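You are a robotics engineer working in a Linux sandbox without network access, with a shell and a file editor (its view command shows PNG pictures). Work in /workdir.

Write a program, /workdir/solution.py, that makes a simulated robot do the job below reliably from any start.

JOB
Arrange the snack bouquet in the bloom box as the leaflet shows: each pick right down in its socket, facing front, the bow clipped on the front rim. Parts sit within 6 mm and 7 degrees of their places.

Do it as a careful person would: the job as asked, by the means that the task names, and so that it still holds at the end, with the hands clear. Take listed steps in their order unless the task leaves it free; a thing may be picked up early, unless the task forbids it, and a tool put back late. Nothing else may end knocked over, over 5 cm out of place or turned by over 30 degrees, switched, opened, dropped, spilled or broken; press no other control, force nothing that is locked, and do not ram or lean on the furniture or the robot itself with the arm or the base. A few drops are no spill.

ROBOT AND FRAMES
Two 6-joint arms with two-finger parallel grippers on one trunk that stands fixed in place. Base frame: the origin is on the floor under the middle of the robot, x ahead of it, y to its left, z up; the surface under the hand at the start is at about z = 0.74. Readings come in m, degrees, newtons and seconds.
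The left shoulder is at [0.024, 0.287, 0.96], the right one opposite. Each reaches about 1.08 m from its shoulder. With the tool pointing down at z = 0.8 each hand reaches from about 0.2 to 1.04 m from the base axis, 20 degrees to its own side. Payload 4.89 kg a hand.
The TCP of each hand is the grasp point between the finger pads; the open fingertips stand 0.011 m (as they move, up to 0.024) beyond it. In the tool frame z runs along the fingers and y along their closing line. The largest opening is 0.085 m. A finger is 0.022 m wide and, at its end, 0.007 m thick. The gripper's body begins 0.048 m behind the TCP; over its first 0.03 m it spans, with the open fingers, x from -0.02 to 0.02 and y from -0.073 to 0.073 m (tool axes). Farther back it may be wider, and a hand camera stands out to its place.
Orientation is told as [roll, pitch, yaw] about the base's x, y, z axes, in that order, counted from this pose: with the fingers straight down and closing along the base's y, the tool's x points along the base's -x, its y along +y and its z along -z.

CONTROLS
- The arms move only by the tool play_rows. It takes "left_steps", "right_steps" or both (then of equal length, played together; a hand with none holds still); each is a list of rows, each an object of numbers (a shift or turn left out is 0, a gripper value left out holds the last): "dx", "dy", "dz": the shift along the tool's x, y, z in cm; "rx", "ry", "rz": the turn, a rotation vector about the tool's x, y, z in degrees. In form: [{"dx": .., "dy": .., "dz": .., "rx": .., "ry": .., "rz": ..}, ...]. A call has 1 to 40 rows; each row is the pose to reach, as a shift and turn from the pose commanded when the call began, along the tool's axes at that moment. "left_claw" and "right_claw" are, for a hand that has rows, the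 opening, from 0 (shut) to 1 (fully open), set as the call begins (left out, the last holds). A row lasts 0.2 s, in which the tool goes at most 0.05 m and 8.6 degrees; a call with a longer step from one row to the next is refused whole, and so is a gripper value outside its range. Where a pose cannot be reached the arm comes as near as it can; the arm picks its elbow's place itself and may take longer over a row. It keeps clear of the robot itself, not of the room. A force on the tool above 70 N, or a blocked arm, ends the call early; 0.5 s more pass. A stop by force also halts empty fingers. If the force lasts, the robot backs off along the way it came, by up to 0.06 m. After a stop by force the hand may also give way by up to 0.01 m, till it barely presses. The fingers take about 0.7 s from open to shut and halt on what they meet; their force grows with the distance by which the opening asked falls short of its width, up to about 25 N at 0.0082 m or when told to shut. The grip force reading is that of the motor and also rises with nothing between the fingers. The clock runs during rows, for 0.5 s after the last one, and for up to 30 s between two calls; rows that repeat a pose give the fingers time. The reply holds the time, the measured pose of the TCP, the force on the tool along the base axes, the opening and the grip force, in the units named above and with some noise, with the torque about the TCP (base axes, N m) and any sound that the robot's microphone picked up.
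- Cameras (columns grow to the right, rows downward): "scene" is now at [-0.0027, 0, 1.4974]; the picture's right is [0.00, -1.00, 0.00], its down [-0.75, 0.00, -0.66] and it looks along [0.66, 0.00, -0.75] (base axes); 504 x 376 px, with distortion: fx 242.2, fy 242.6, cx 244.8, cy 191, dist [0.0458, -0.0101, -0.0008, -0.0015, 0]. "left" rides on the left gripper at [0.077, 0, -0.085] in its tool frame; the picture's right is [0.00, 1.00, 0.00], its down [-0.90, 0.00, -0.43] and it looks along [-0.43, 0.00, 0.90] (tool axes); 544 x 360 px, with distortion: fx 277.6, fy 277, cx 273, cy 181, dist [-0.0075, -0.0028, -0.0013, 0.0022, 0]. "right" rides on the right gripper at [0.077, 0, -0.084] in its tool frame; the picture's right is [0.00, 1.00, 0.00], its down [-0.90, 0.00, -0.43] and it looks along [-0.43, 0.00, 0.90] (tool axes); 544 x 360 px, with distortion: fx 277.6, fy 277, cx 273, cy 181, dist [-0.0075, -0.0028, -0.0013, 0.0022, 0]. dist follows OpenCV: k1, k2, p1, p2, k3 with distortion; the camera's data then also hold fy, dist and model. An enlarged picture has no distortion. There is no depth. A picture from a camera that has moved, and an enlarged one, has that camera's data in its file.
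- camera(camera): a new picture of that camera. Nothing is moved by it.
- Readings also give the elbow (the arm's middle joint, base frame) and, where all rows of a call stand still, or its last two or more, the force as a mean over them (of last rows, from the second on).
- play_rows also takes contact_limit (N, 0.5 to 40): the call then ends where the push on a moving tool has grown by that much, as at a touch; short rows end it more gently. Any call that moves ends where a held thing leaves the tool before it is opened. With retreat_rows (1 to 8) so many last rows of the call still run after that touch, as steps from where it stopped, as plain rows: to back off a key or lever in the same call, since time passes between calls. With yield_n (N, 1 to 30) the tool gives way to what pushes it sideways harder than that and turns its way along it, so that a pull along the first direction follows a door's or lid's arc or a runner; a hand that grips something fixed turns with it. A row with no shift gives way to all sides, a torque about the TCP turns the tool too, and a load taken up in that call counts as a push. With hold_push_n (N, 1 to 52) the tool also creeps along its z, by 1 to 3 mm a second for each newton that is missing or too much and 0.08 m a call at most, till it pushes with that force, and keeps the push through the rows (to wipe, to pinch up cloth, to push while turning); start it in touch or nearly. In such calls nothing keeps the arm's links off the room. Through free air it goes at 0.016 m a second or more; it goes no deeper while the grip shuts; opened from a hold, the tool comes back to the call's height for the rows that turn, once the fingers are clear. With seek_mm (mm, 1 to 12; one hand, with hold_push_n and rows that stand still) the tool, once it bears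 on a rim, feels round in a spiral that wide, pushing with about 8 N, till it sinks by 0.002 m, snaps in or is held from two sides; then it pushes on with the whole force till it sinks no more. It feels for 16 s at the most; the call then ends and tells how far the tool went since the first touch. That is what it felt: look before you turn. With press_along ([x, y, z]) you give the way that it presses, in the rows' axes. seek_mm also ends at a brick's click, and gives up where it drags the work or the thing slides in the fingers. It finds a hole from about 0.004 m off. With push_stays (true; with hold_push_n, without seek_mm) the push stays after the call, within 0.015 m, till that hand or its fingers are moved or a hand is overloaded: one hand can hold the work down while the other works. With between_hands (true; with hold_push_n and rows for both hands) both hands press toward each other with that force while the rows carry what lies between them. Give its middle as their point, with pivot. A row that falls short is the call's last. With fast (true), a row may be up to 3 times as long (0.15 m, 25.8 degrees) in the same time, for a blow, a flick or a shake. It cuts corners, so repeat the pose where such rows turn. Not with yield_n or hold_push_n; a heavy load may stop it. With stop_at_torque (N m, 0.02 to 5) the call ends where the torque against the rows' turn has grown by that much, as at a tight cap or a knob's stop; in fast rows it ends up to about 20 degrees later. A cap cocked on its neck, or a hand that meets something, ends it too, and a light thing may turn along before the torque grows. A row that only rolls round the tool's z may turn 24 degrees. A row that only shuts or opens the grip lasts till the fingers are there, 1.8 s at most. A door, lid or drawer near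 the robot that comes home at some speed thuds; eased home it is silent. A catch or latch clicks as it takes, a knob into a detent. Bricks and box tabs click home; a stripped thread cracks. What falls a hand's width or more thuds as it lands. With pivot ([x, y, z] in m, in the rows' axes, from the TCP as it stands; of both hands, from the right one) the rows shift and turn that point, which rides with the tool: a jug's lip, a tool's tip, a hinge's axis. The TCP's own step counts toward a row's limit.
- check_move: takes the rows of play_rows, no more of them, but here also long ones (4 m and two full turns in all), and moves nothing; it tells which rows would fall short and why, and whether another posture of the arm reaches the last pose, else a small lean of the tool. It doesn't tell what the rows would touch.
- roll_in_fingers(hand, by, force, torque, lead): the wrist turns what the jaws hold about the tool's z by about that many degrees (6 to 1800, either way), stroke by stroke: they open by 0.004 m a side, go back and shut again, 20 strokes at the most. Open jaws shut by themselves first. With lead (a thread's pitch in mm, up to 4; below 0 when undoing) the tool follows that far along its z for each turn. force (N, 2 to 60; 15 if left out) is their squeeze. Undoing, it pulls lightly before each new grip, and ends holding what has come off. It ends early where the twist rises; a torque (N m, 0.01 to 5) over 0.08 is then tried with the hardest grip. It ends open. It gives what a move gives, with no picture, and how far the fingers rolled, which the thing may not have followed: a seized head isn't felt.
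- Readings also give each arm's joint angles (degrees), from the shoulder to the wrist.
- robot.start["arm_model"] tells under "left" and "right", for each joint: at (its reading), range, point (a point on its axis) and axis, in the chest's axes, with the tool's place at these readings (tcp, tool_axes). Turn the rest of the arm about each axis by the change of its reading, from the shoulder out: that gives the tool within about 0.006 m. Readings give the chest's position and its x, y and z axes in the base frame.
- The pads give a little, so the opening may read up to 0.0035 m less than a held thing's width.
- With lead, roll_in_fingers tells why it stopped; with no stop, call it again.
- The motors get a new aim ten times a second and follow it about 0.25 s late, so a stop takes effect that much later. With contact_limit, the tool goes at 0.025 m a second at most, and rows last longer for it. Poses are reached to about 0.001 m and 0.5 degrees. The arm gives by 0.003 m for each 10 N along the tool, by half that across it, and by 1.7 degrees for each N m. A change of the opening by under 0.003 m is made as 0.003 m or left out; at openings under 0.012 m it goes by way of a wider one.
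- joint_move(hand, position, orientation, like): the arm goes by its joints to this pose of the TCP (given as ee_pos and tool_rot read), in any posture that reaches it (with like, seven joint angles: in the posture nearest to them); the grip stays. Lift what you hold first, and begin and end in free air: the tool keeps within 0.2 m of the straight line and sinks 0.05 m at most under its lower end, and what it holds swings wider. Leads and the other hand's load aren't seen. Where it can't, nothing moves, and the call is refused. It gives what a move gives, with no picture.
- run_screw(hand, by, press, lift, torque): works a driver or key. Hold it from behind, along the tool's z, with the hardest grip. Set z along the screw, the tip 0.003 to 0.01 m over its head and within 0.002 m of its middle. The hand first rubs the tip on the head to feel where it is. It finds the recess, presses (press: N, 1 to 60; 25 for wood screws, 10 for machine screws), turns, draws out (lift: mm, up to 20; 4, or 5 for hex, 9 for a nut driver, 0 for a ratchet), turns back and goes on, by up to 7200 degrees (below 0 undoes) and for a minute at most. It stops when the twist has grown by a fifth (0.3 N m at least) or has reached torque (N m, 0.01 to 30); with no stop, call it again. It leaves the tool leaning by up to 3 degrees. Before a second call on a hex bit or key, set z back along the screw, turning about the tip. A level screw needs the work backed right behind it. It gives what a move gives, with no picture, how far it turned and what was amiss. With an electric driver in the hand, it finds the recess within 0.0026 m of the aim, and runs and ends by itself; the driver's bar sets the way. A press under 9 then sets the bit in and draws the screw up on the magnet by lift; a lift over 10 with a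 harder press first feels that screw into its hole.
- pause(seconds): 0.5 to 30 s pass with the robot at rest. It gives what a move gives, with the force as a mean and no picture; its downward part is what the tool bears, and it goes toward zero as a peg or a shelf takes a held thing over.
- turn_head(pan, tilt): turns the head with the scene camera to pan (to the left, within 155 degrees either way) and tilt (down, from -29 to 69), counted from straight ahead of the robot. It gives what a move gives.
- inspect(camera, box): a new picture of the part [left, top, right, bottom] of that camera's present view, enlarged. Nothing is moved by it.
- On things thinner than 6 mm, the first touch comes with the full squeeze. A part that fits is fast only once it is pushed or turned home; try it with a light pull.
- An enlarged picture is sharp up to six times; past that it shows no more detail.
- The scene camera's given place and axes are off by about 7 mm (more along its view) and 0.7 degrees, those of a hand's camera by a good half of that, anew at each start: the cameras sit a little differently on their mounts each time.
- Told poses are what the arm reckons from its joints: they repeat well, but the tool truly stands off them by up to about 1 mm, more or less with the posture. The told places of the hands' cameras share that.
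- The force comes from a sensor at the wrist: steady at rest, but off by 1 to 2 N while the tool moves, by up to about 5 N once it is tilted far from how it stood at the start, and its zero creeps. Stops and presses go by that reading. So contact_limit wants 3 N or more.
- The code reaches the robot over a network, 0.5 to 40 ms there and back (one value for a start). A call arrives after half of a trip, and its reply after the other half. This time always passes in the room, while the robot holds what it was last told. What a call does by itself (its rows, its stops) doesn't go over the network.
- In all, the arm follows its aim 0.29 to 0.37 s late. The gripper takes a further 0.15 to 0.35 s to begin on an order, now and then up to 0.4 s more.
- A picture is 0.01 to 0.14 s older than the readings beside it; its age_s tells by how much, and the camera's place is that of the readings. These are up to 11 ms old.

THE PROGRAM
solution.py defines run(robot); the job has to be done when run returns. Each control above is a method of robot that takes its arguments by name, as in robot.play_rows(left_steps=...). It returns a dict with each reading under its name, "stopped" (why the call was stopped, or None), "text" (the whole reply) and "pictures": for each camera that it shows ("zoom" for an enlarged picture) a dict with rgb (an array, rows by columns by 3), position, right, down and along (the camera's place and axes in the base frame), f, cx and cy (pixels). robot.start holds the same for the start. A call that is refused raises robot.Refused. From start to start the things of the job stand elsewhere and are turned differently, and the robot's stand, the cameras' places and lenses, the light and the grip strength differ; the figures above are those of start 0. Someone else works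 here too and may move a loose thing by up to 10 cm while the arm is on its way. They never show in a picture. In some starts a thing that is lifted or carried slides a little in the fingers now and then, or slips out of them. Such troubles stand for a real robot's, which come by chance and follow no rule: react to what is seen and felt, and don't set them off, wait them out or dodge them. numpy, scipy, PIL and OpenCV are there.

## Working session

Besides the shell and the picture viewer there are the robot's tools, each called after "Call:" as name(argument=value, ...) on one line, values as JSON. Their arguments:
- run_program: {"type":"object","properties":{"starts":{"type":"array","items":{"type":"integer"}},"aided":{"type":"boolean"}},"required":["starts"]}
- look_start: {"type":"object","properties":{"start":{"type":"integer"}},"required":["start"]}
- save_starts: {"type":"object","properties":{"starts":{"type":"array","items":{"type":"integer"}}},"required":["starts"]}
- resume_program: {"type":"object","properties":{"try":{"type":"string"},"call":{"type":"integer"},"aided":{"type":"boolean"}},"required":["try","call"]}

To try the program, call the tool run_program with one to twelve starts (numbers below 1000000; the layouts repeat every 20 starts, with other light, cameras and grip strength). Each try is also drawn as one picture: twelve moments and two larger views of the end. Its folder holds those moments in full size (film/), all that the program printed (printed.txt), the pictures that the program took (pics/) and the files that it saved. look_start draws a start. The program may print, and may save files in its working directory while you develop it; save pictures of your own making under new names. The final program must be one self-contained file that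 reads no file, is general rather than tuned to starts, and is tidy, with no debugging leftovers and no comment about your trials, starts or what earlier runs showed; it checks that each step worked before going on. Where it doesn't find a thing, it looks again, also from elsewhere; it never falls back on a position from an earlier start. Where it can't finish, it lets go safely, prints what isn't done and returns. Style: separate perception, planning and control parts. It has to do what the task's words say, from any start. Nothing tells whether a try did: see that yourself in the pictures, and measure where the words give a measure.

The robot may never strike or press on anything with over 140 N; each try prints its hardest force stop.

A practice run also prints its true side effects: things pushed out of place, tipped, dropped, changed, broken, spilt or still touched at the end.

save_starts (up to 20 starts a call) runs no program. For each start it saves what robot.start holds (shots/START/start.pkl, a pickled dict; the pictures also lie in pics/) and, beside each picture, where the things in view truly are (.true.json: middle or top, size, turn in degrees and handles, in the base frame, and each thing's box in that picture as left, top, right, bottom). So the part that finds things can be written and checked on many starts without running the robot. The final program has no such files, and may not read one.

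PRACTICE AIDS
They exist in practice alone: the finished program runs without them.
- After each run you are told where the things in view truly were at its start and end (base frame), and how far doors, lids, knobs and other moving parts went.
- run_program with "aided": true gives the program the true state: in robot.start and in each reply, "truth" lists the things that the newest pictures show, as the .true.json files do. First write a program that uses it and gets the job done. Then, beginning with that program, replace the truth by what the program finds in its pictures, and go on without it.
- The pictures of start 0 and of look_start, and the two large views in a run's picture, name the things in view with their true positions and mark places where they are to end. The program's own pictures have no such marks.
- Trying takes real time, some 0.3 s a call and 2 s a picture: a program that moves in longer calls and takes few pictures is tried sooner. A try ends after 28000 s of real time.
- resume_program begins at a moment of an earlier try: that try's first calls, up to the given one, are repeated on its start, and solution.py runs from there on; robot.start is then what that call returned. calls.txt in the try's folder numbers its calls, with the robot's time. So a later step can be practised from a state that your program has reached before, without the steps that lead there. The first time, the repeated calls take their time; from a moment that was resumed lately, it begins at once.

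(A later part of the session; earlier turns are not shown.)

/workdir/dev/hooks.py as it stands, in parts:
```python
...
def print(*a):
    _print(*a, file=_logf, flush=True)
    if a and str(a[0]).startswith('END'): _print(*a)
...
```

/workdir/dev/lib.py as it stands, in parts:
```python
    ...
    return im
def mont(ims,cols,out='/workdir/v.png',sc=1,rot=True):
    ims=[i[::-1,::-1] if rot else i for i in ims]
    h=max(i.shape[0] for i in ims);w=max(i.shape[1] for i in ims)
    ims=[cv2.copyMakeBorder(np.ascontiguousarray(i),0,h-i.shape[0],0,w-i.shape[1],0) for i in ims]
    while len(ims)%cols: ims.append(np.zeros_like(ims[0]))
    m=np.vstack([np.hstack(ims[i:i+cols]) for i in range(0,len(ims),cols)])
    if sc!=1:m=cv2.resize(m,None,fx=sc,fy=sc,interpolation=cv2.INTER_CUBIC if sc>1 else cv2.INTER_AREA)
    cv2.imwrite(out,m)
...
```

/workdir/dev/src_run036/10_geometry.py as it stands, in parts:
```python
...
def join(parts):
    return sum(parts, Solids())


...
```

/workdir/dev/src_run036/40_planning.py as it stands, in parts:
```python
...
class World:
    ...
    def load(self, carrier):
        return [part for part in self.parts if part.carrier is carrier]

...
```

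```bash
cd /workdir/runs/036_start128; cat pics/995_zoom.json; echo; python3 - <<'EOF'
import json,glob,re
calls={int(l.split()[0]):(float(l.split()[1]),l.split()[3]) for l in open('calls.txt')}
fs=sorted(glob.glob('pics/*_zoom.json'),key=lambda f:int(re.findall(r'\d+',f)[0]))
for f in fs:
    n=int(re.findall(r'\d+',f)[0])
    if n in calls and 1500<calls[n][0]<3300:
        j=json.load(open(f)); print(n,calls[n][0],[round(v,2) for v in j['position']],end=' | ')
EOF
```

```text
{"position": [0.7142, -0.0292, 1.1253], "right": [0.9663, 0.2573, -0.0049], "down": [0.2171, -0.8048, 0.5524], "along": [0.1382, -0.5349, -0.8336], "f": 413.8, "cx": 263.6, "cy": 261.7, "age_s": 0.054}
627 1506.1 [0.48, -0.21, 1.18] | 631 1515.0 [0.48, -0.21, 1.02] | 650 1580.5 [0.58, 0.14, 0.94] | 654 1588.1 [0.34, 0.17, 0.94] | 656 1595.0 [0.51, -0.01, 1.04] | 662 1620.0 [0.56, -0.01, 1.16] | 664 1624.7 [0.33, -0.01, 1.05] | 666 1630.6 [0.32, 0.07, 1.13] | 668 1635.9 [0.73, -0.13, 1.17] | 670 1641.1 [0.5, -0.1, 1.09] | 673 1651.2 [0.64, 0.06, 1.12] | 677 1662.7 [0.88, 0.19, 1.07] | 679 1664.4 [0.48, 0.24, 1.07] | 681 1670.4 [0.83, 0.04, 1.02] | 683 1677.3 [0.52, 0.29, 1.07] | 685 1691.1 [0.49, 0.18, 1.02] | 689 1704.9 [0.8, -0.0, 1.03] | 698 1731.6 [0.62, 0.26, 0.88] | 708 1766.9 [0.86, 0.24, 1.07] | 712 1780.4 [0.49, 0.18, 1.02] | 716 1789.3 [0.8, -0.0, 1.03] | 724 1811.8 [0.61, 0.26, 0.88] | 738 1850.9 [0.85, 0.13, 1.02] | 742 1859.3 [0.51, 0.29, 1.07] | 744 1870.3 [0.83, 0.04, 1.02] | 750 1882.9 [0.6, 0.25, 0.88] | 762 1913.5 [0.88, 0.19, 1.07] | 764 1917.4 [0.47, 0.24, 1.07] | 766 1929.0 [0.82, 0.03, 1.02] | 774 1956.8 [0.58, 0.27, 0.86] | 784 1981.3 [0.82, 0.17, 1.11] | 789 1992.0 [0.53, 0.26, 1.03] | 793 2003.4 [0.82, 0.03, 1.03] | 797 2023.6 [0.85, 0.13, 1.03] | 802 2028.2 [0.47, 0.24,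 1.08] | 804 2036.7 [0.82, 0.03, 1.03] | 811 2047.5 [0.62, 0.15, 0.95] | 819 2069.0 [0.81, 0.17, 1.11] | 823 2078.3 [0.5, 0.22, 1.03] | 827 2084.7 [0.82, 0.03, 1.03] | 834 2104.9 [0.58, 0.27, 0.88] | 838 2114.4 [0.56, 0.34, 0.9] | 839 2121.7 [0.56, 0.34, 0.9] | 844 2130.3 [0.22, -0.04, 1.09] | 847 2145.1 [0.32, 0.2, 1.09] | 849 2148.7 [0.51, 0.08, 1.04] | 862 2187.7 [0.68, 0.0, 1.0] | 864 2193.4 [0.5, 0.23, 1.0] | 866 2201.4 [0.47, -0.07, 1.07] | 870 2208.8 [0.48, -0.22, 1.17] | 874 2222.8 [0.47, -0.22, 1.0] | 888 2249.8 [0.78, -0.11, 1.12] | 890 2261.5 [0.44, -0.18, 1.18] | 892 2265.4 [0.43, -0.06, 1.12] | 894 2267.5 [0.66, 0.18, 1.12] | 898 2281.8 [0.82, 0.14, 1.09] | 900 2284.9 [0.62, 0.25, 1.14] | 902 2290.6 [0.67, -0.12, 1.09] | 905 2302.9 [0.74, 0.2, 1.13] | 907 2305.6 [0.61, 0.22, 1.13] | 909 2309.1 [0.7, -0.13, 1.12] | 912 2311.4 [0.71, -0.11, 1.09] | 914 2315.3 [0.5, -0.11, 1.1] | 916 2329.4 [0.68, 0.12, 1.09] | 919 2333.5 [0.65, 0.15, 1.13] | 921 2338.8 [0.51, 0.17, 1.13] | 923 2351.4 [0.47, -0.15, 1.13] | 925 2354.3 [0.86, 0.1, 1.05] | 927 2360.0 [0.76, 0.14, 1.05] | 929 2367.7 [0.72, -0.14, 1.05] | 931 2373.1 [0.51, 0.37, 1.13] | 933 2379.1 [0.38, 0.2, 1.13] | 935 2382.0 [0.6, 0.06, 1.05] | 937 2392.4 [0.44, 0.56, 1.02] | 939 2395.4 [0.38, 0.27, 0.97] | 941 2403.8 [0.52, 0.23, 0.97] | 944 2413.7 [0.56, 0.51, 0.97] | 946 2415.7 [0.44, 0.56, 1.02] | 948 2417.8 [0.38, 0.48, 0.97] | 950 2423.9 [0.38, 0.27, 0.97] | 952 2426.2 [0.52, 0.24, 0.97] | 954 2428.4 [0.61, 0.25, 1.02] | 958 2442.2 [0.89, 0.33, 1.13] | 960 2445.4 [0.81, 0.37, 1.13] | 962 2449.5 [0.63, 0.07, 1.13] | 964 2457.1 [0.78, 0.53, 1.09] | 966 2463.3 [0.6, 0.58, 1.09] | 968 2467.2 [0.59, 0.19, 1.14] | 970 2477.4 [0.78, 0.53, 1.09] | 972 2479.5 [0.6, 0.58, 1.09] | 974 2481.8 [0.49, 0.49, 1.09] | 976 2486.1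 [0.49, 0.25, 1.13] | 978 2488.1 [0.59, 0.19, 1.13] | 980 2491.2 [0.87, 0.34, 1.13] | 983 2506.5 [0.65, -0.35, 1.13] | 985 2509.4 [0.42, -0.24, 1.05] | 987 2518.3 [0.68, -0.07, 1.13] | 990 2523.2 [0.88, -0.27, 1.05] | 993 2535.9 [0.76, -0.38, 1.13] | 995 2538.6 [0.71, -0.03, 1.13] | 998 2541.1 [0.51, 0.09, 1.13] | 1000 2544.5 [0.24, -0.07, 1.05] | 1002 2547.6 [0.36, -0.14, 1.05] | 1004 2550.3 [0.37, 0.2, 1.01] | 1006 2561.0 [0.24, 0.28, 1.01] | 1009 2568.7 [0.24, -0.09, 1.1] | 1011 2576.2 [0.37, 0.2, 1.01] | 1013 2579.2 [0.33, 0.29, 1.06] | 1015 2584.5 [0.24, 0.28, 1.01] | 1018 2592.8 [0.16, 0.08, 1.17] | 1021 2600.5 [0.19, 0.04, 1.04] | 1023 2603.1 [0.24, -0.09, 1.1] | 1025 2607.0 [0.48, 0.27, 1.05] | 1027 2609.5 [0.31, 0.37, 1.12] | 1029 2612.1 [0.24, 0.13, 1.05] | 1031 2620.7 [0.38, 0.52, 1.03] | 1033 2626.4 [0.24, 0.22, 1.07] | 1035 2632.1 [0.46, 0.31, 1.03] | 1037 2635.8 [0.37, 0.52, 1.03] | 1040 2650.3 [0.3, 0.52, 1.03] | 1042 2652.3 [0.26, 0.45, 1.05] | 1044 2656.2 [0.24, 0.22, 1.07] | 1046 2659.1 [0.34, 0.23, 1.03] | 1048 2668.8 [0.46, 0.31, 1.03] | 1050 2670.8 [0.52, 0.54, 1.05] | 1052 2674.3 [0.46, 0.3, 1.05] | 1054 2679.0 [0.61, 0.23, 1.13] | 1056 2680.7 [0.47, 0.67, 1.1] | 1058 2685.8 [0.41, 0.42, 1.1] | 1060 2687.9 [0.55, 0.39, 1.11] | 1062 2689.9 [0.59, 0.66, 1.1] | 1064 2701.0 [0.47, 0.67, 1.1] | 1066 2705.5 [0.38, 0.6, 1.1] | 1068 2708.8 [0.41, 0.42, 1.1] | 1070 2717.5 [0.55, 0.39, 1.1] | 1072 2721.0 [0.67, 0.44, 1.15] | 1074 2727.5 [0.72, 0.54, 1.05] | 1076 2737.7 [0.59, 0.45, 1.13] | 1078 2739.8 [0.85, 0.25, 1.12] | 1081 2746.5 [0.57, 0.58, 1.0] | 1083 2748.6 [0.5, 0.24, 1.1] | 1085 2751.2 [0.67, 0.22, 1.1] | 1088 2763.1 [0.68, 0.56, 1.0] | 1090 2768.6 [0.57, 0.58, 1.0] | 1092 2770.7 [0.45, 0.53, 1.05] | 1094 2779.5 [0.5, 0.24, 1.1] | 1096 2782.6 [0.67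, 0.22, 1.1] | 1099 2796.6 [0.8, 0.32, 1.1] | 1102 2798.7 [0.5, -0.24, 1.06] | 1104 2801.8 [0.22, -0.2, 1.05] | 1106 2805.7 [0.36, -0.06, 1.05] | 1108 2808.1 [0.32, -0.41, 1.17] | 1111 2819.8 [0.06, -0.17, 1.21] | 1115 2827.8 [0.21, 0.01, 1.17] | 1117 2830.7 [0.34, -0.29, 1.07] | 1119 2839.0 [0.32, -0.41, 1.17] | 1121 2845.2 [0.15, -0.28, 1.23] | 1124 2856.4 [0.06, -0.17, 1.21] | 1128 2863.7 [0.21, 0.01, 1.17] | 1131 2871.0 [0.29, -0.09, 1.07] | 1133 2874.1 [0.63, -0.52, 1.05] | 1135 2876.2 [0.38, -0.4, 1.12] | 1137 2886.5 [0.52, -0.26, 1.05] | 1139 2889.6 [0.66, -0.66, 1.01] | 1141 2893.5 [0.5, -0.59, 1.01] | 1143 2897.6 [0.75, -0.44, 1.01] | 1145 2906.2 [0.66, -0.66, 1.01] | 1147 2910.2 [0.59, -0.66, 1.01] | 1149 2916.7 [0.5, -0.59, 1.01] | 1151 2920.0 [0.59, -0.37, 1.01] | 1153 2922.2 [0.66, -0.37, 1.01] | 1156 2931.5 [0.75, -0.44, 1.01] | 1158 2936.0 [0.81, -0.57, 1.13] | 1160 2937.2 [0.66, -0.3, 1.05] | 1162 2943.3 [0.72, -0.26, 1.05] | 1164 2946.2 [0.73, -0.65, 1.09] | 1166 2950.7 [0.58, -0.61, 1.09] | 1168 2958.8 [0.65, -0.36, 1.09] | 1170 2963.2 [0.79, -0.61, 1.09] | 1172 2966.1 [0.73, -0.65, 1.09] | 1174 2970.5 [0.58, -0.61, 1.09] | 1176 2975.2 [0.53, -0.35, 1.19] | 1178 2976.7 [0.65, -0.36, 1.09] | 1180 2982.3 [0.79, -0.4, 1.09] | 1183 2990.9 [0.32, 0.54, 1.05] | 1185 2997.8 [0.26, 0.3, 1.05] | 1187 3000.3 [0.41, 0.23, 1.13] | 1189 3006.3 [0.13, 0.71, 0.99] | 1191 3015.2 [0.3, 0.48, 0.99] | 1193 3020.8 [0.36, 0.68, 0.99] | 1196 3030.1 [0.19, 0.75, 0.99] | 1198 3038.9 [0.13, 0.71, 0.99] | 1200 3044.1 [0.18, 0.58, 1.03] | 1202 3046.5 [0.3, 0.48, 0.99] | 1204 3051.4 [0.38, 0.6, 0.99] | 1206 3060.3 [0.36, 0.68, 0.99] | 1209 3068.5 [0.26, -0.5, 1.05] | 1211 3076.1 [0.24, -0.28, 1.13] | 1214 3079.4 [0.51, -0.31, 1.13] | 1218 3092.3 [0.07, -0.67, 1.03] | 1222 3100.2 [0.31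, -0.35, 1.08] | 1224 3110.3 [0.33, -0.47, 0.98] | 1231 3122.4 [-0.0, -0.0, 1.5] | 1233 3124.4 [0.64, -0.11, 1.19] | 1235 3133.0 [0.54, -0.08, 1.19] | 1237 3136.5 [0.58, 0.1, 1.19] | 1240 3142.6 [-0.01, -0.03, 1.5] | 1242 3145.5 [0.67, -0.39, 1.17] | 1244 3153.1 [0.56, -0.36, 1.17] | 1246 3157.2 [0.61, -0.18, 1.17] | 1249 3165.8 [-0.01, 0.03, 1.5] | 1251 3171.1 [0.74, 0.32, 1.17] | 1253 3178.8 [0.55, 0.21, 1.17] | 1255 3183.8 [0.62, 0.16, 1.17] | 1257 3187.1 [0.74, 0.2, 1.12] | 1259 3192.3 [0.61, 0.22, 1.13] | 1261 3205.4 [0.7, -0.13, 1.13] | 1264 3211.5 [0.71, -0.11, 1.09] | 1266 3214.4 [0.5, -0.11, 1.09] | 1268 3224.7 [0.68, 0.12, 1.09] | 1271 3234.1 [0.65, 0.15, 1.12] | 1273 3243.8 [0.51, 0.17, 1.13] | 1276 3246.3 [0.47, -0.15, 1.13] | 1278 3249.8 [0.86, 0.1, 1.05] | 1280 3252.3 [0.76, 0.14, 1.05] | 1282 3255.8 [0.72, -0.14, 1.05] | 1284 3258.0 [0.52, 0.37, 1.13] | 1286 3271.7 [0.38, 0.2, 1.13] | 1288 3274.9 [0.6, 0.06, 1.05] | 1290 3279.2 [0.43, 0.52, 0.98] | 1292 3286.8 [0.34, 0.3, 0.98] | 1294 3293.1 [0.51, 0.23, 0.98] | 1296 3296.9 [0.58, 0.48, 0.98] | 
```

```bash
cd /workdir; cat > dev/sheet.py <<'EOF'
"""sheet.py RUN n n n ... : contact sheet of pics -> v.png"""
import sys,cv2,numpy as np,glob
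d=glob.glob('/workdir/runs/'+sys.argv[1]+'*')[0]
ims=[]
for n in sys.argv[2:]:
    im=cv2.imread(glob.glob(f'{d}/pics/{int(n):03d}_*.png')[0]); im=cv2.resize(im,(480,318),interpolation=cv2.INTER_AREA)
    cv2.putText(im,n,(5,22),0,0.7,(0,255,255),2); ims.append(im)
while len(ims)%4: ims.append(ims[0]*0)
cv2.imwrite('/workdir/v.png',np.vstack([np.hstack(ims[i:i+4]) for i in range(0,len(ims),4)]))
EOF
python3 dev/sheet.py 036_start128 834 838 839 844 847 849 862 864 866 870 874 888 890 892 894 898; sed -n 826,890p runs/036_start128/calls.txt | tr '\n' ';'
```

```text
826 2082.7 s inspect;827 2084.7 s play_rows;828 2084.7 s inspect;829 2089.4 s play_rows;830 2089.4 s inspect;831 2096.7 s play_rows;832 2099.2 s play_rows;833 2104.9 s play_rows;834 2104.9 s inspect;835 2108.3 s play_rows;836 2108.4 s inspect;837 2114.4 s play_rows;838 2114.4 s inspect;839 2121.7 s play_rows;840 2121.7 s inspect;841 2124.2 s play_rows;842 2124.2 s inspect;843 2130.3 s play_rows;844 2130.3 s inspect;845 2139.5 s play_rows;846 2145.0 s play_rows;847 2145.1 s inspect;848 2148.7 s play_rows;849 2148.7 s inspect;850 2154.4 s play_rows;851 2154.4 s inspect;852 2163.4 s play_rows;853 2168.5 s play_rows;854 2168.6 s inspect;855 2171.0 s play_rows;856 2171.0 s inspect;857 2175.9 s play_rows;858 2175.9 s inspect;859 2185.2 s play_rows;860 2185.2 s inspect;861 2187.7 s play_rows;862 2187.7 s inspect;863 2193.4 s play_rows;864 2193.4 s inspect;865 2201.4 s play_rows;866 2201.4 s inspect;867 2204.7 s play_rows;868 2204.7 s inspect;869 2208.8 s play_rows;870 2208.8 s inspect;871 2217.9 s play_rows;872 2217.9 s inspect;873 2222.8 s play_rows;874 2222.8 s inspect;875 2225.9 s play_rows;876 2225.9 s inspect;877 2235.8 s play_rows;878 2235.8 s inspect;879 2238.3 s play_rows;880 2238.3 s inspect;881 2240.6 s play_rows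;882 2240.6 s inspect;883 2244.4 s play_rows;884 2244.5 s inspect;885 2247.5 s play_rows;886 2247.6 s inspect;887 2249.8 s play_rows;888 2249.8 s inspect;889 2255.7 s play_rows;890 2261.5 s play_rows;
```

```bash
cd /workdir; cat > dev/piclist.py <<'EOF'
import json,glob,re,sys
d=glob.glob('/workdir/runs/'+sys.argv[1]+'*')[0];a,b=map(float,sys.argv[2:4])
calls=[(int(l.split()[0]),float(l.split()[1]),l.split()[3]) for l in open(d+'/calls.txt')]
ins=[c for c in calls if c[2]=='inspect']
num=lambda f:int(re.findall(r'(\d+)_zoom',f)[0])
fs=sorted(glob.glob(d+'/pics/*_zoom.json'),key=num)
print(len(ins),len(fs));last=0
for f,c in zip(fs,ins):
    if a<c[1]<b:
        j=json.load(open(f)); print('p%d c%d(+%d) %.0fs'%(num(f),c[0],c[0]-last,c[1]),' '.join('%.2f'%v for v in j['position']),end=' | ')
    last=c[0]
EOF
python3 dev/piclist.py 036_start128 1450 2200
```

```text
1337 1337
p668 c611(+2) 1458s 0.73 -0.13 1.17 | p670 c613(+2) 1461s 0.50 -0.10 1.09 | p673 c615(+2) 1467s 0.64 0.06 1.12 | p677 c619(+4) 1483s 0.88 0.19 1.07 | p679 c621(+2) 1488s 0.48 0.24 1.07 | p681 c623(+2) 1495s 0.83 0.04 1.02 | p683 c625(+2) 1504s 0.52 0.29 1.07 | p685 c627(+2) 1506s 0.49 0.18 1.02 | p689 c631(+4) 1515s 0.80 -0.00 1.03 | p698 c639(+8) 1546s 0.62 0.26 0.88 | p708 c649(+10) 1577s 0.86 0.24 1.07 | p712 c653(+4) 1586s 0.49 0.18 1.02 | p716 c657(+4) 1595s 0.80 -0.00 1.03 | p724 c665(+8) 1625s 0.61 0.26 0.88 | p738 c678(+13) 1663s 0.85 0.13 1.02 | p742 c682(+4) 1670s 0.51 0.29 1.07 | p744 c684(+2) 1677s 0.83 0.04 1.02 | p750 c690(+6) 1705s 0.60 0.25 0.88 | p762 c701(+11) 1739s 0.88 0.19 1.07 | p764 c703(+2) 1744s 0.47 0.24 1.07 | p766 c705(+2) 1751s 0.82 0.03 1.02 | p774 c713(+8) 1780s 0.58 0.27 0.86 | p784 c723(+10) 1808s 0.82 0.17 1.11 | p789 c727(+4) 1817s 0.53 0.26 1.03 | p793 c731(+4) 1827s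 0.82 0.03 1.03 | p797 c735(+4) 1843s 0.85 0.13 1.03 | p802 c740(+5) 1853s 0.47 0.24 1.08 | p804 c742(+2) 1859s 0.82 0.03 1.03 | p811 c749(+7) 1879s 0.62 0.15 0.95 | p819 c757(+8) 1901s 0.81 0.17 1.11 | p823 c760(+3) 1908s 0.50 0.22 1.03 | p827 c764(+4) 1917s 0.82 0.03 1.03 | p834 c771(+7) 1942s 0.58 0.27 0.88 | p838 c775(+4) 1957s 0.56 0.34 0.90 | p839 c776(+1) 1957s 0.56 0.34 0.90 | p844 c781(+5) 1975s 0.22 -0.04 1.09 | p847 c784(+3) 1981s 0.32 0.20 1.09 | p849 c786(+2) 1982s 0.51 0.08 1.04 | p862 c798(+12) 2024s 0.68 0.00 1.00 | p864 c800(+2) 2027s 0.50 0.23 1.00 | p866 c802(+2) 2028s 0.47 -0.07 1.07 | p870 c806(+4) 2038s 0.48 -0.22 1.17 | p874 c810(+4) 2045s 0.47 -0.22 1.00 | p888 c824(+14) 2078s 0.78 -0.11 1.12 | p890 c826(+2) 2083s 0.44 -0.18 1.18 | p892 c828(+2) 2085s 0.43 -0.06 1.12 | p894 c830(+2) 2089s 0.66 0.18 1.12 | p898 c834(+4) 2105s 0.82 0.14 1.09 | p900 c836(+2) 2108s 0.62 0.25 1.14 | p902 c838(+2) 2114s 0.67 -0.12 1.09 | p905 c840(+2) 2122s 0.74 0.20 1.13 | p907 c842(+2) 2124s 0.61 0.22 1.13 | p909 c844(+2) 2130s 0.70 -0.13 1.12 | p912 c847(+3) 2145s 0.71 -0.11 1.09 | p914 c849(+2) 2149s 0.50 -0.11 1.10 | p916 c851(+2) 2154s 0.68 0.12 1.09 | p919 c854(+3) 2169s 0.65 0.15 1.13 | p921 c856(+2) 2171s 0.51 0.17 1.13 | p923 c858(+2) 2176s 0.47 -0.15 1.13 | p925 c860(+2) 2185s 0.86 0.10 1.05 | p927 c862(+2) 2188s 0.76 0.14 1.05 | p929 c864(+2) 2193s 0.72 -0.14 1.05 | 
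```

```bash
cd /workdir; python3 dev/sheet.py 036_start128 834 838 844 847 849 862 864 866 870 874 888 890 892 894 898 900; sed -n 775,826p runs/036_start128/calls.txt | tr '\n' ';'
```

```text
775 1956.8 s inspect;776 1956.9 s inspect;777 1959.4 s play_rows;778 1964.2 s play_rows;779 1970.1 s play_rows;780 1975.3 s play_rows;781 1975.3 s inspect;782 1977.2 s play_rows;783 1981.3 s play_rows;784 1981.3 s inspect;785 1982.3 s pause;786 1982.3 s inspect;787 1984.8 s play_rows;788 1988.8 s play_rows;789 1992.0 s play_rows;790 1993.7 s play_rows;791 1999.3 s play_rows;792 2001.5 s play_rows;793 2003.4 s play_rows;794 2006.6 s play_rows;795 2012.8 s play_rows;796 2017.2 s play_rows;797 2023.6 s play_rows;798 2023.7 s inspect;799 2027.1 s play_rows;800 2027.1 s inspect;801 2028.2 s pause;802 2028.2 s inspect;803 2033.0 s play_rows;804 2036.7 s play_rows;805 2038.3 s play_rows;806 2038.3 s inspect;807 2040.4 s play_rows;808 2043.4 s play_rows;809 2045.1 s play_rows;810 2045.1 s inspect;811 2047.5 s play_rows;812 2048.5 s play_rows;813 2049.5 s play_rows;814 2051.6 s pause;815 2057.2 s play_rows;816 2059.2 s pause;817 2063.7 s play_rows;818 2065.5 s play_rows;819 2069.0 s play_rows;820 2071.2 s play_rows;821 2073.1 s play_rows;822 2075.3 s play_rows;823 2078.3 s play_rows;824 2078.4 s inspect;825 2082.6 s play_rows;826 2082.7 s inspect;
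```

View /workdir/v.png

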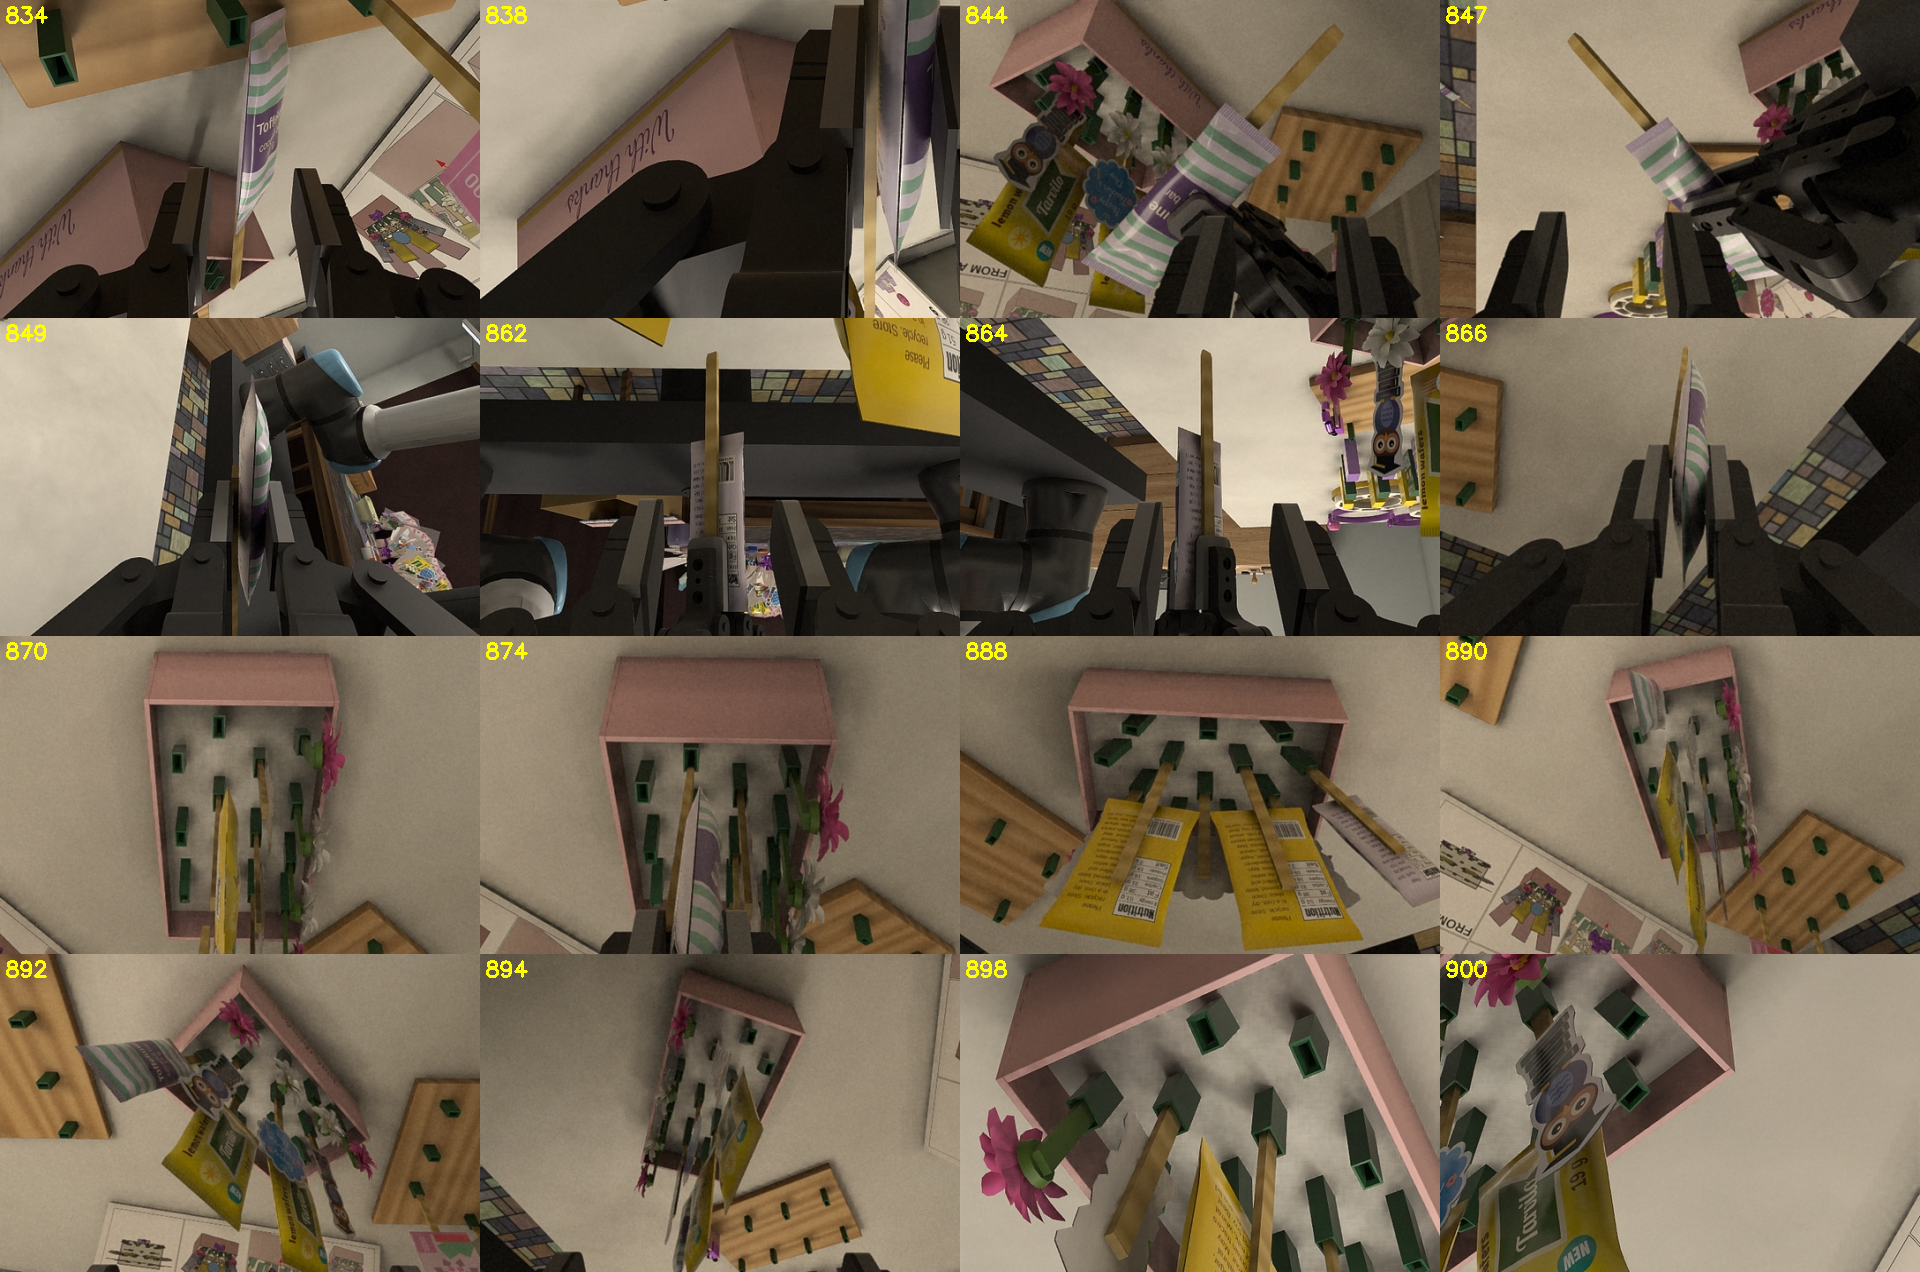

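```bash
cd /workdir; python3 dev/piclist.py 036_start128 1000 1470
```

```text
1337 1337
p483 c432(+14) 1024s 0.66 0.13 1.11 | p493 c442(+10) 1052s 0.38 -0.40 0.97 | p497 c446(+4) 1059s 0.61 -0.27 0.95 | p499 c448(+2) 1060s 0.37 -0.21 1.07 | p504 c452(+4) 1071s 0.53 -0.13 1.24 | p506 c454(+2) 1074s 0.53 -0.13 1.08 | p518 c466(+12) 1104s 0.58 0.14 1.09 | p526 c474(+8) 1123s 0.58 0.14 1.10 | p530 c477(+3) 1127s 0.61 0.09 1.09 | p539 c486(+9) 1152s 0.38 -0.33 0.96 | p541 c488(+2) 1156s 0.64 -0.22 0.96 | p543 c490(+2) 1157s 0.35 -0.15 1.01 | p547 c494(+4) 1169s 0.62 0.02 1.22 | p550 c497(+3) 1175s 0.66 0.06 1.06 | p569 c515(+18) 1215s 0.52 0.42 1.05 | p571 c517(+2) 1219s 0.38 0.28 1.13 | p573 c519(+2) 1223s 0.61 0.11 1.13 | p575 c521(+2) 1232s 0.44 0.44 0.94 | p577 c523(+2) 1237s 0.41 0.17 0.94 | p579 c525(+2) 1240s 0.52 0.16 0.94 | p581 c527(+2) 1248s 0.44 0.48 0.99 | p584 c529(+2) 1253s 0.38 0.19 0.94 | p586 c531(+2) 1256s 0.52 0.16 0.94 | p589 c534(+3) 1264s 0.53 0.27 0.91 | p593 c538(+4) 1275s 0.53 0.26 0.91 | p599 c544(+6) 1295s 0.52 0.16 0.96 | p601 c546(+2) 1296s 0.52 0.16 0.96 | p603 c548(+2) 1298s 0.35 0.04 0.89 | p617 c561(+13) 1343s 0.58 0.18 0.94 | p621 c565(+4) 1349s 0.34 0.21 0.94 | p623 c567(+2) 1350s 0.51 0.03 1.04 | p627 c571(+4) 1364s 0.48 -0.21 1.18 | p631 c575(+4) 1371s 0.48 -0.21 1.02 | p650 c593(+18) 1414s 0.58 0.14 0.94 | p654 c597(+4) 1421s 0.34 0.17 0.94 | p656 c599(+2) 1422s 0.51 -0.01 1.04 | p662 c605(+6) 1441s 0.56 -0.01 1.16 | p664 c607(+2) 1447s 0.33 -0.01 1.05 | p666 c609(+2) 1449s 0.32 0.07 1.13 | p668 c611(+2) 1458s 0.73 -0.13 1.17 | p670 c613(+2) 1461s 0.50 -0.10 1.09 | p673 c615(+2) 1467s 0.64 0.06 1.12 | 
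```

```bash
cd /workdir; python3 dev/sheet.py 036_start128 589 599 601 603 617 621 623 631 650 654 656 662 664 666 668 677; sed -n 575,607p runs/036_start128/calls.txt | tr '\n' ';'; for n in 650 654 656 662; do cat runs/036_start128/pics/${n}_zoom.json; echo; done
```

```text
575 1370.8 s inspect;576 1373.2 s play_rows;577 1374.2 s play_rows;578 1375.2 s play_rows;579 1377.2 s pause;580 1382.7 s play_rows;581 1384.7 s pause;582 1387.1 s play_rows;583 1389.1 s pause;584 1390.2 s play_rows;585 1392.2 s pause;586 1395.6 s play_rows;587 1397.8 s play_rows;588 1399.3 s play_rows;589 1401.4 s play_rows;590 1406.8 s play_rows;591 1408.9 s play_rows;592 1414.1 s play_rows;593 1414.2 s inspect;594 1416.7 s play_rows;595 1419.5 s play_rows;596 1421.1 s play_rows;597 1421.1 s inspect;598 1422.2 s pause;599 1422.2 s inspect;600 1427.4 s play_rows;601 1432.5 s play_rows;602 1434.0 s play_rows;603 1436.4 s play_rows;604 1441.1 s play_rows;605 1441.2 s inspect;606 1447.2 s play_rows;607 1447.2 s inspect;{"position": [0.5784, 0.1414, 0.9429], "right": [0.7039, -0.7103, -0.0012], "down": [-0.2581, -0.2572, 0.9312], "along": [-0.6618, -0.6552, -0.3644], "f": 374.8, "cx": 245.9, "cy": 127.7, "age_s": 0.033}
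{"position": [0.3396, 0.1737, 0.9435], "right": [0.8645, 0.5027, -0.003], "down": [0.1871, -0.3162, 0.9301], "along": [0.4666, -0.8046, -0.3674], "f": 378.8, "cx": 272.8, "cy": 129.2, "age_s": 0.034}
{"position": [0.5088, -0.0076, 1.0431], "right": [-0.0054, -0.9999, -0.0146], "down": [-0.942, 0.0002, 0.3356], "along": [-0.3355, 0.0156, -0.9419], "f": 451.9, "cx": 288.4, "cy": 62.0, "age_s": 0.031}
{"position": [0.5588, -0.0144, 1.1564], "right": [-0.0009, -1.0, -0.0015], "down": [-0.9365, 0.0004, 0.3508], "along": [-0.3508, 0.0018, -0.9365], "f": 434.0, "cx": 274.1, "cy": 253.9, "age_s": 0.034}
```

View /workdir/v.png

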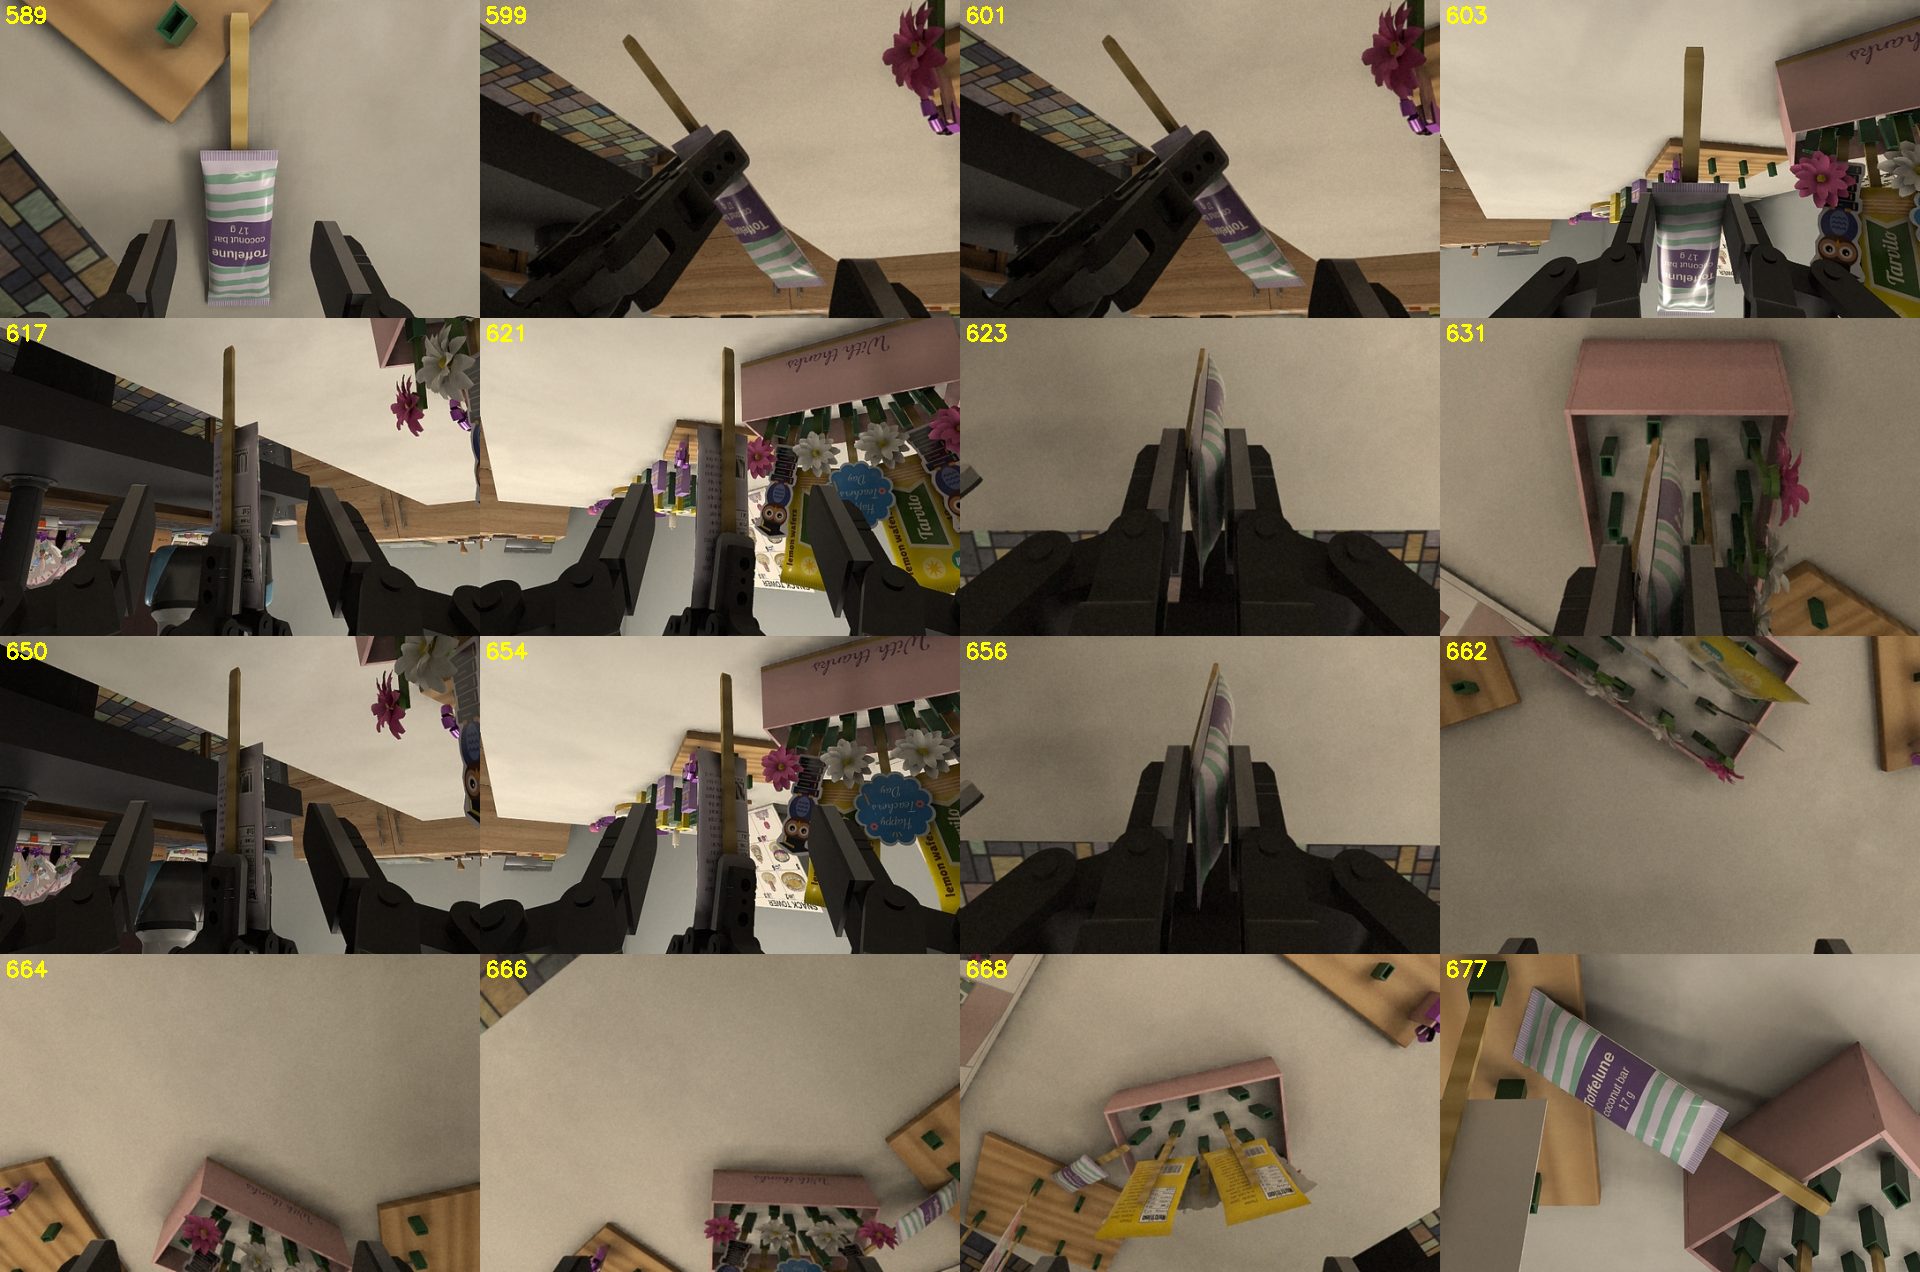

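```bash
cd /workdir; python3 dev/sheet.py 036_start128 518 526 530 539 541 543 547 550 569 571 573 627; sed -n 464,516p runs/036_start128/calls.txt | tr '\n' ';'
```

```text
464 1101.0 s play_rows;465 1103.9 s play_rows;466 1103.9 s inspect;467 1106.4 s play_rows;468 1108.5 s play_rows;469 1114.1 s play_rows;470 1115.9 s play_rows;471 1117.8 s play_rows;472 1121.2 s play_rows;473 1123.0 s play_rows;474 1123.0 s inspect;475 1125.4 s play_rows;476 1127.0 s play_rows;477 1127.0 s inspect;478 1129.5 s play_rows;479 1131.6 s play_rows;480 1137.4 s play_rows;481 1139.5 s play_rows;482 1142.9 s play_rows;483 1146.4 s play_rows;484 1148.6 s play_rows;485 1152.5 s play_rows;486 1152.5 s inspect;487 1156.0 s play_rows;488 1156.0 s inspect;489 1157.0 s pause;490 1157.0 s inspect;491 1163.1 s play_rows;492 1166.6 s play_rows;493 1169.4 s play_rows;494 1169.4 s inspect;495 1171.7 s play_rows;496 1175.2 s play_rows;497 1175.2 s inspect;498 1177.5 s play_rows;499 1178.6 s play_rows;500 1179.6 s play_rows;501 1181.6 s pause;502 1187.1 s play_rows;503 1189.1 s pause;504 1191.3 s play_rows;505 1193.3 s pause;506 1194.4 s play_rows;507 1196.4 s pause;508 1199.7 s play_rows;509 1201.9 s play_rows;510 1203.7 s play_rows;511 1207.0 s play_rows;512 1209.2 s play_rows;513 1212.2 s play_rows;514 1215.4 s play_rows;515 1215.4 s inspect;516 1218.7 s play_rows;
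```

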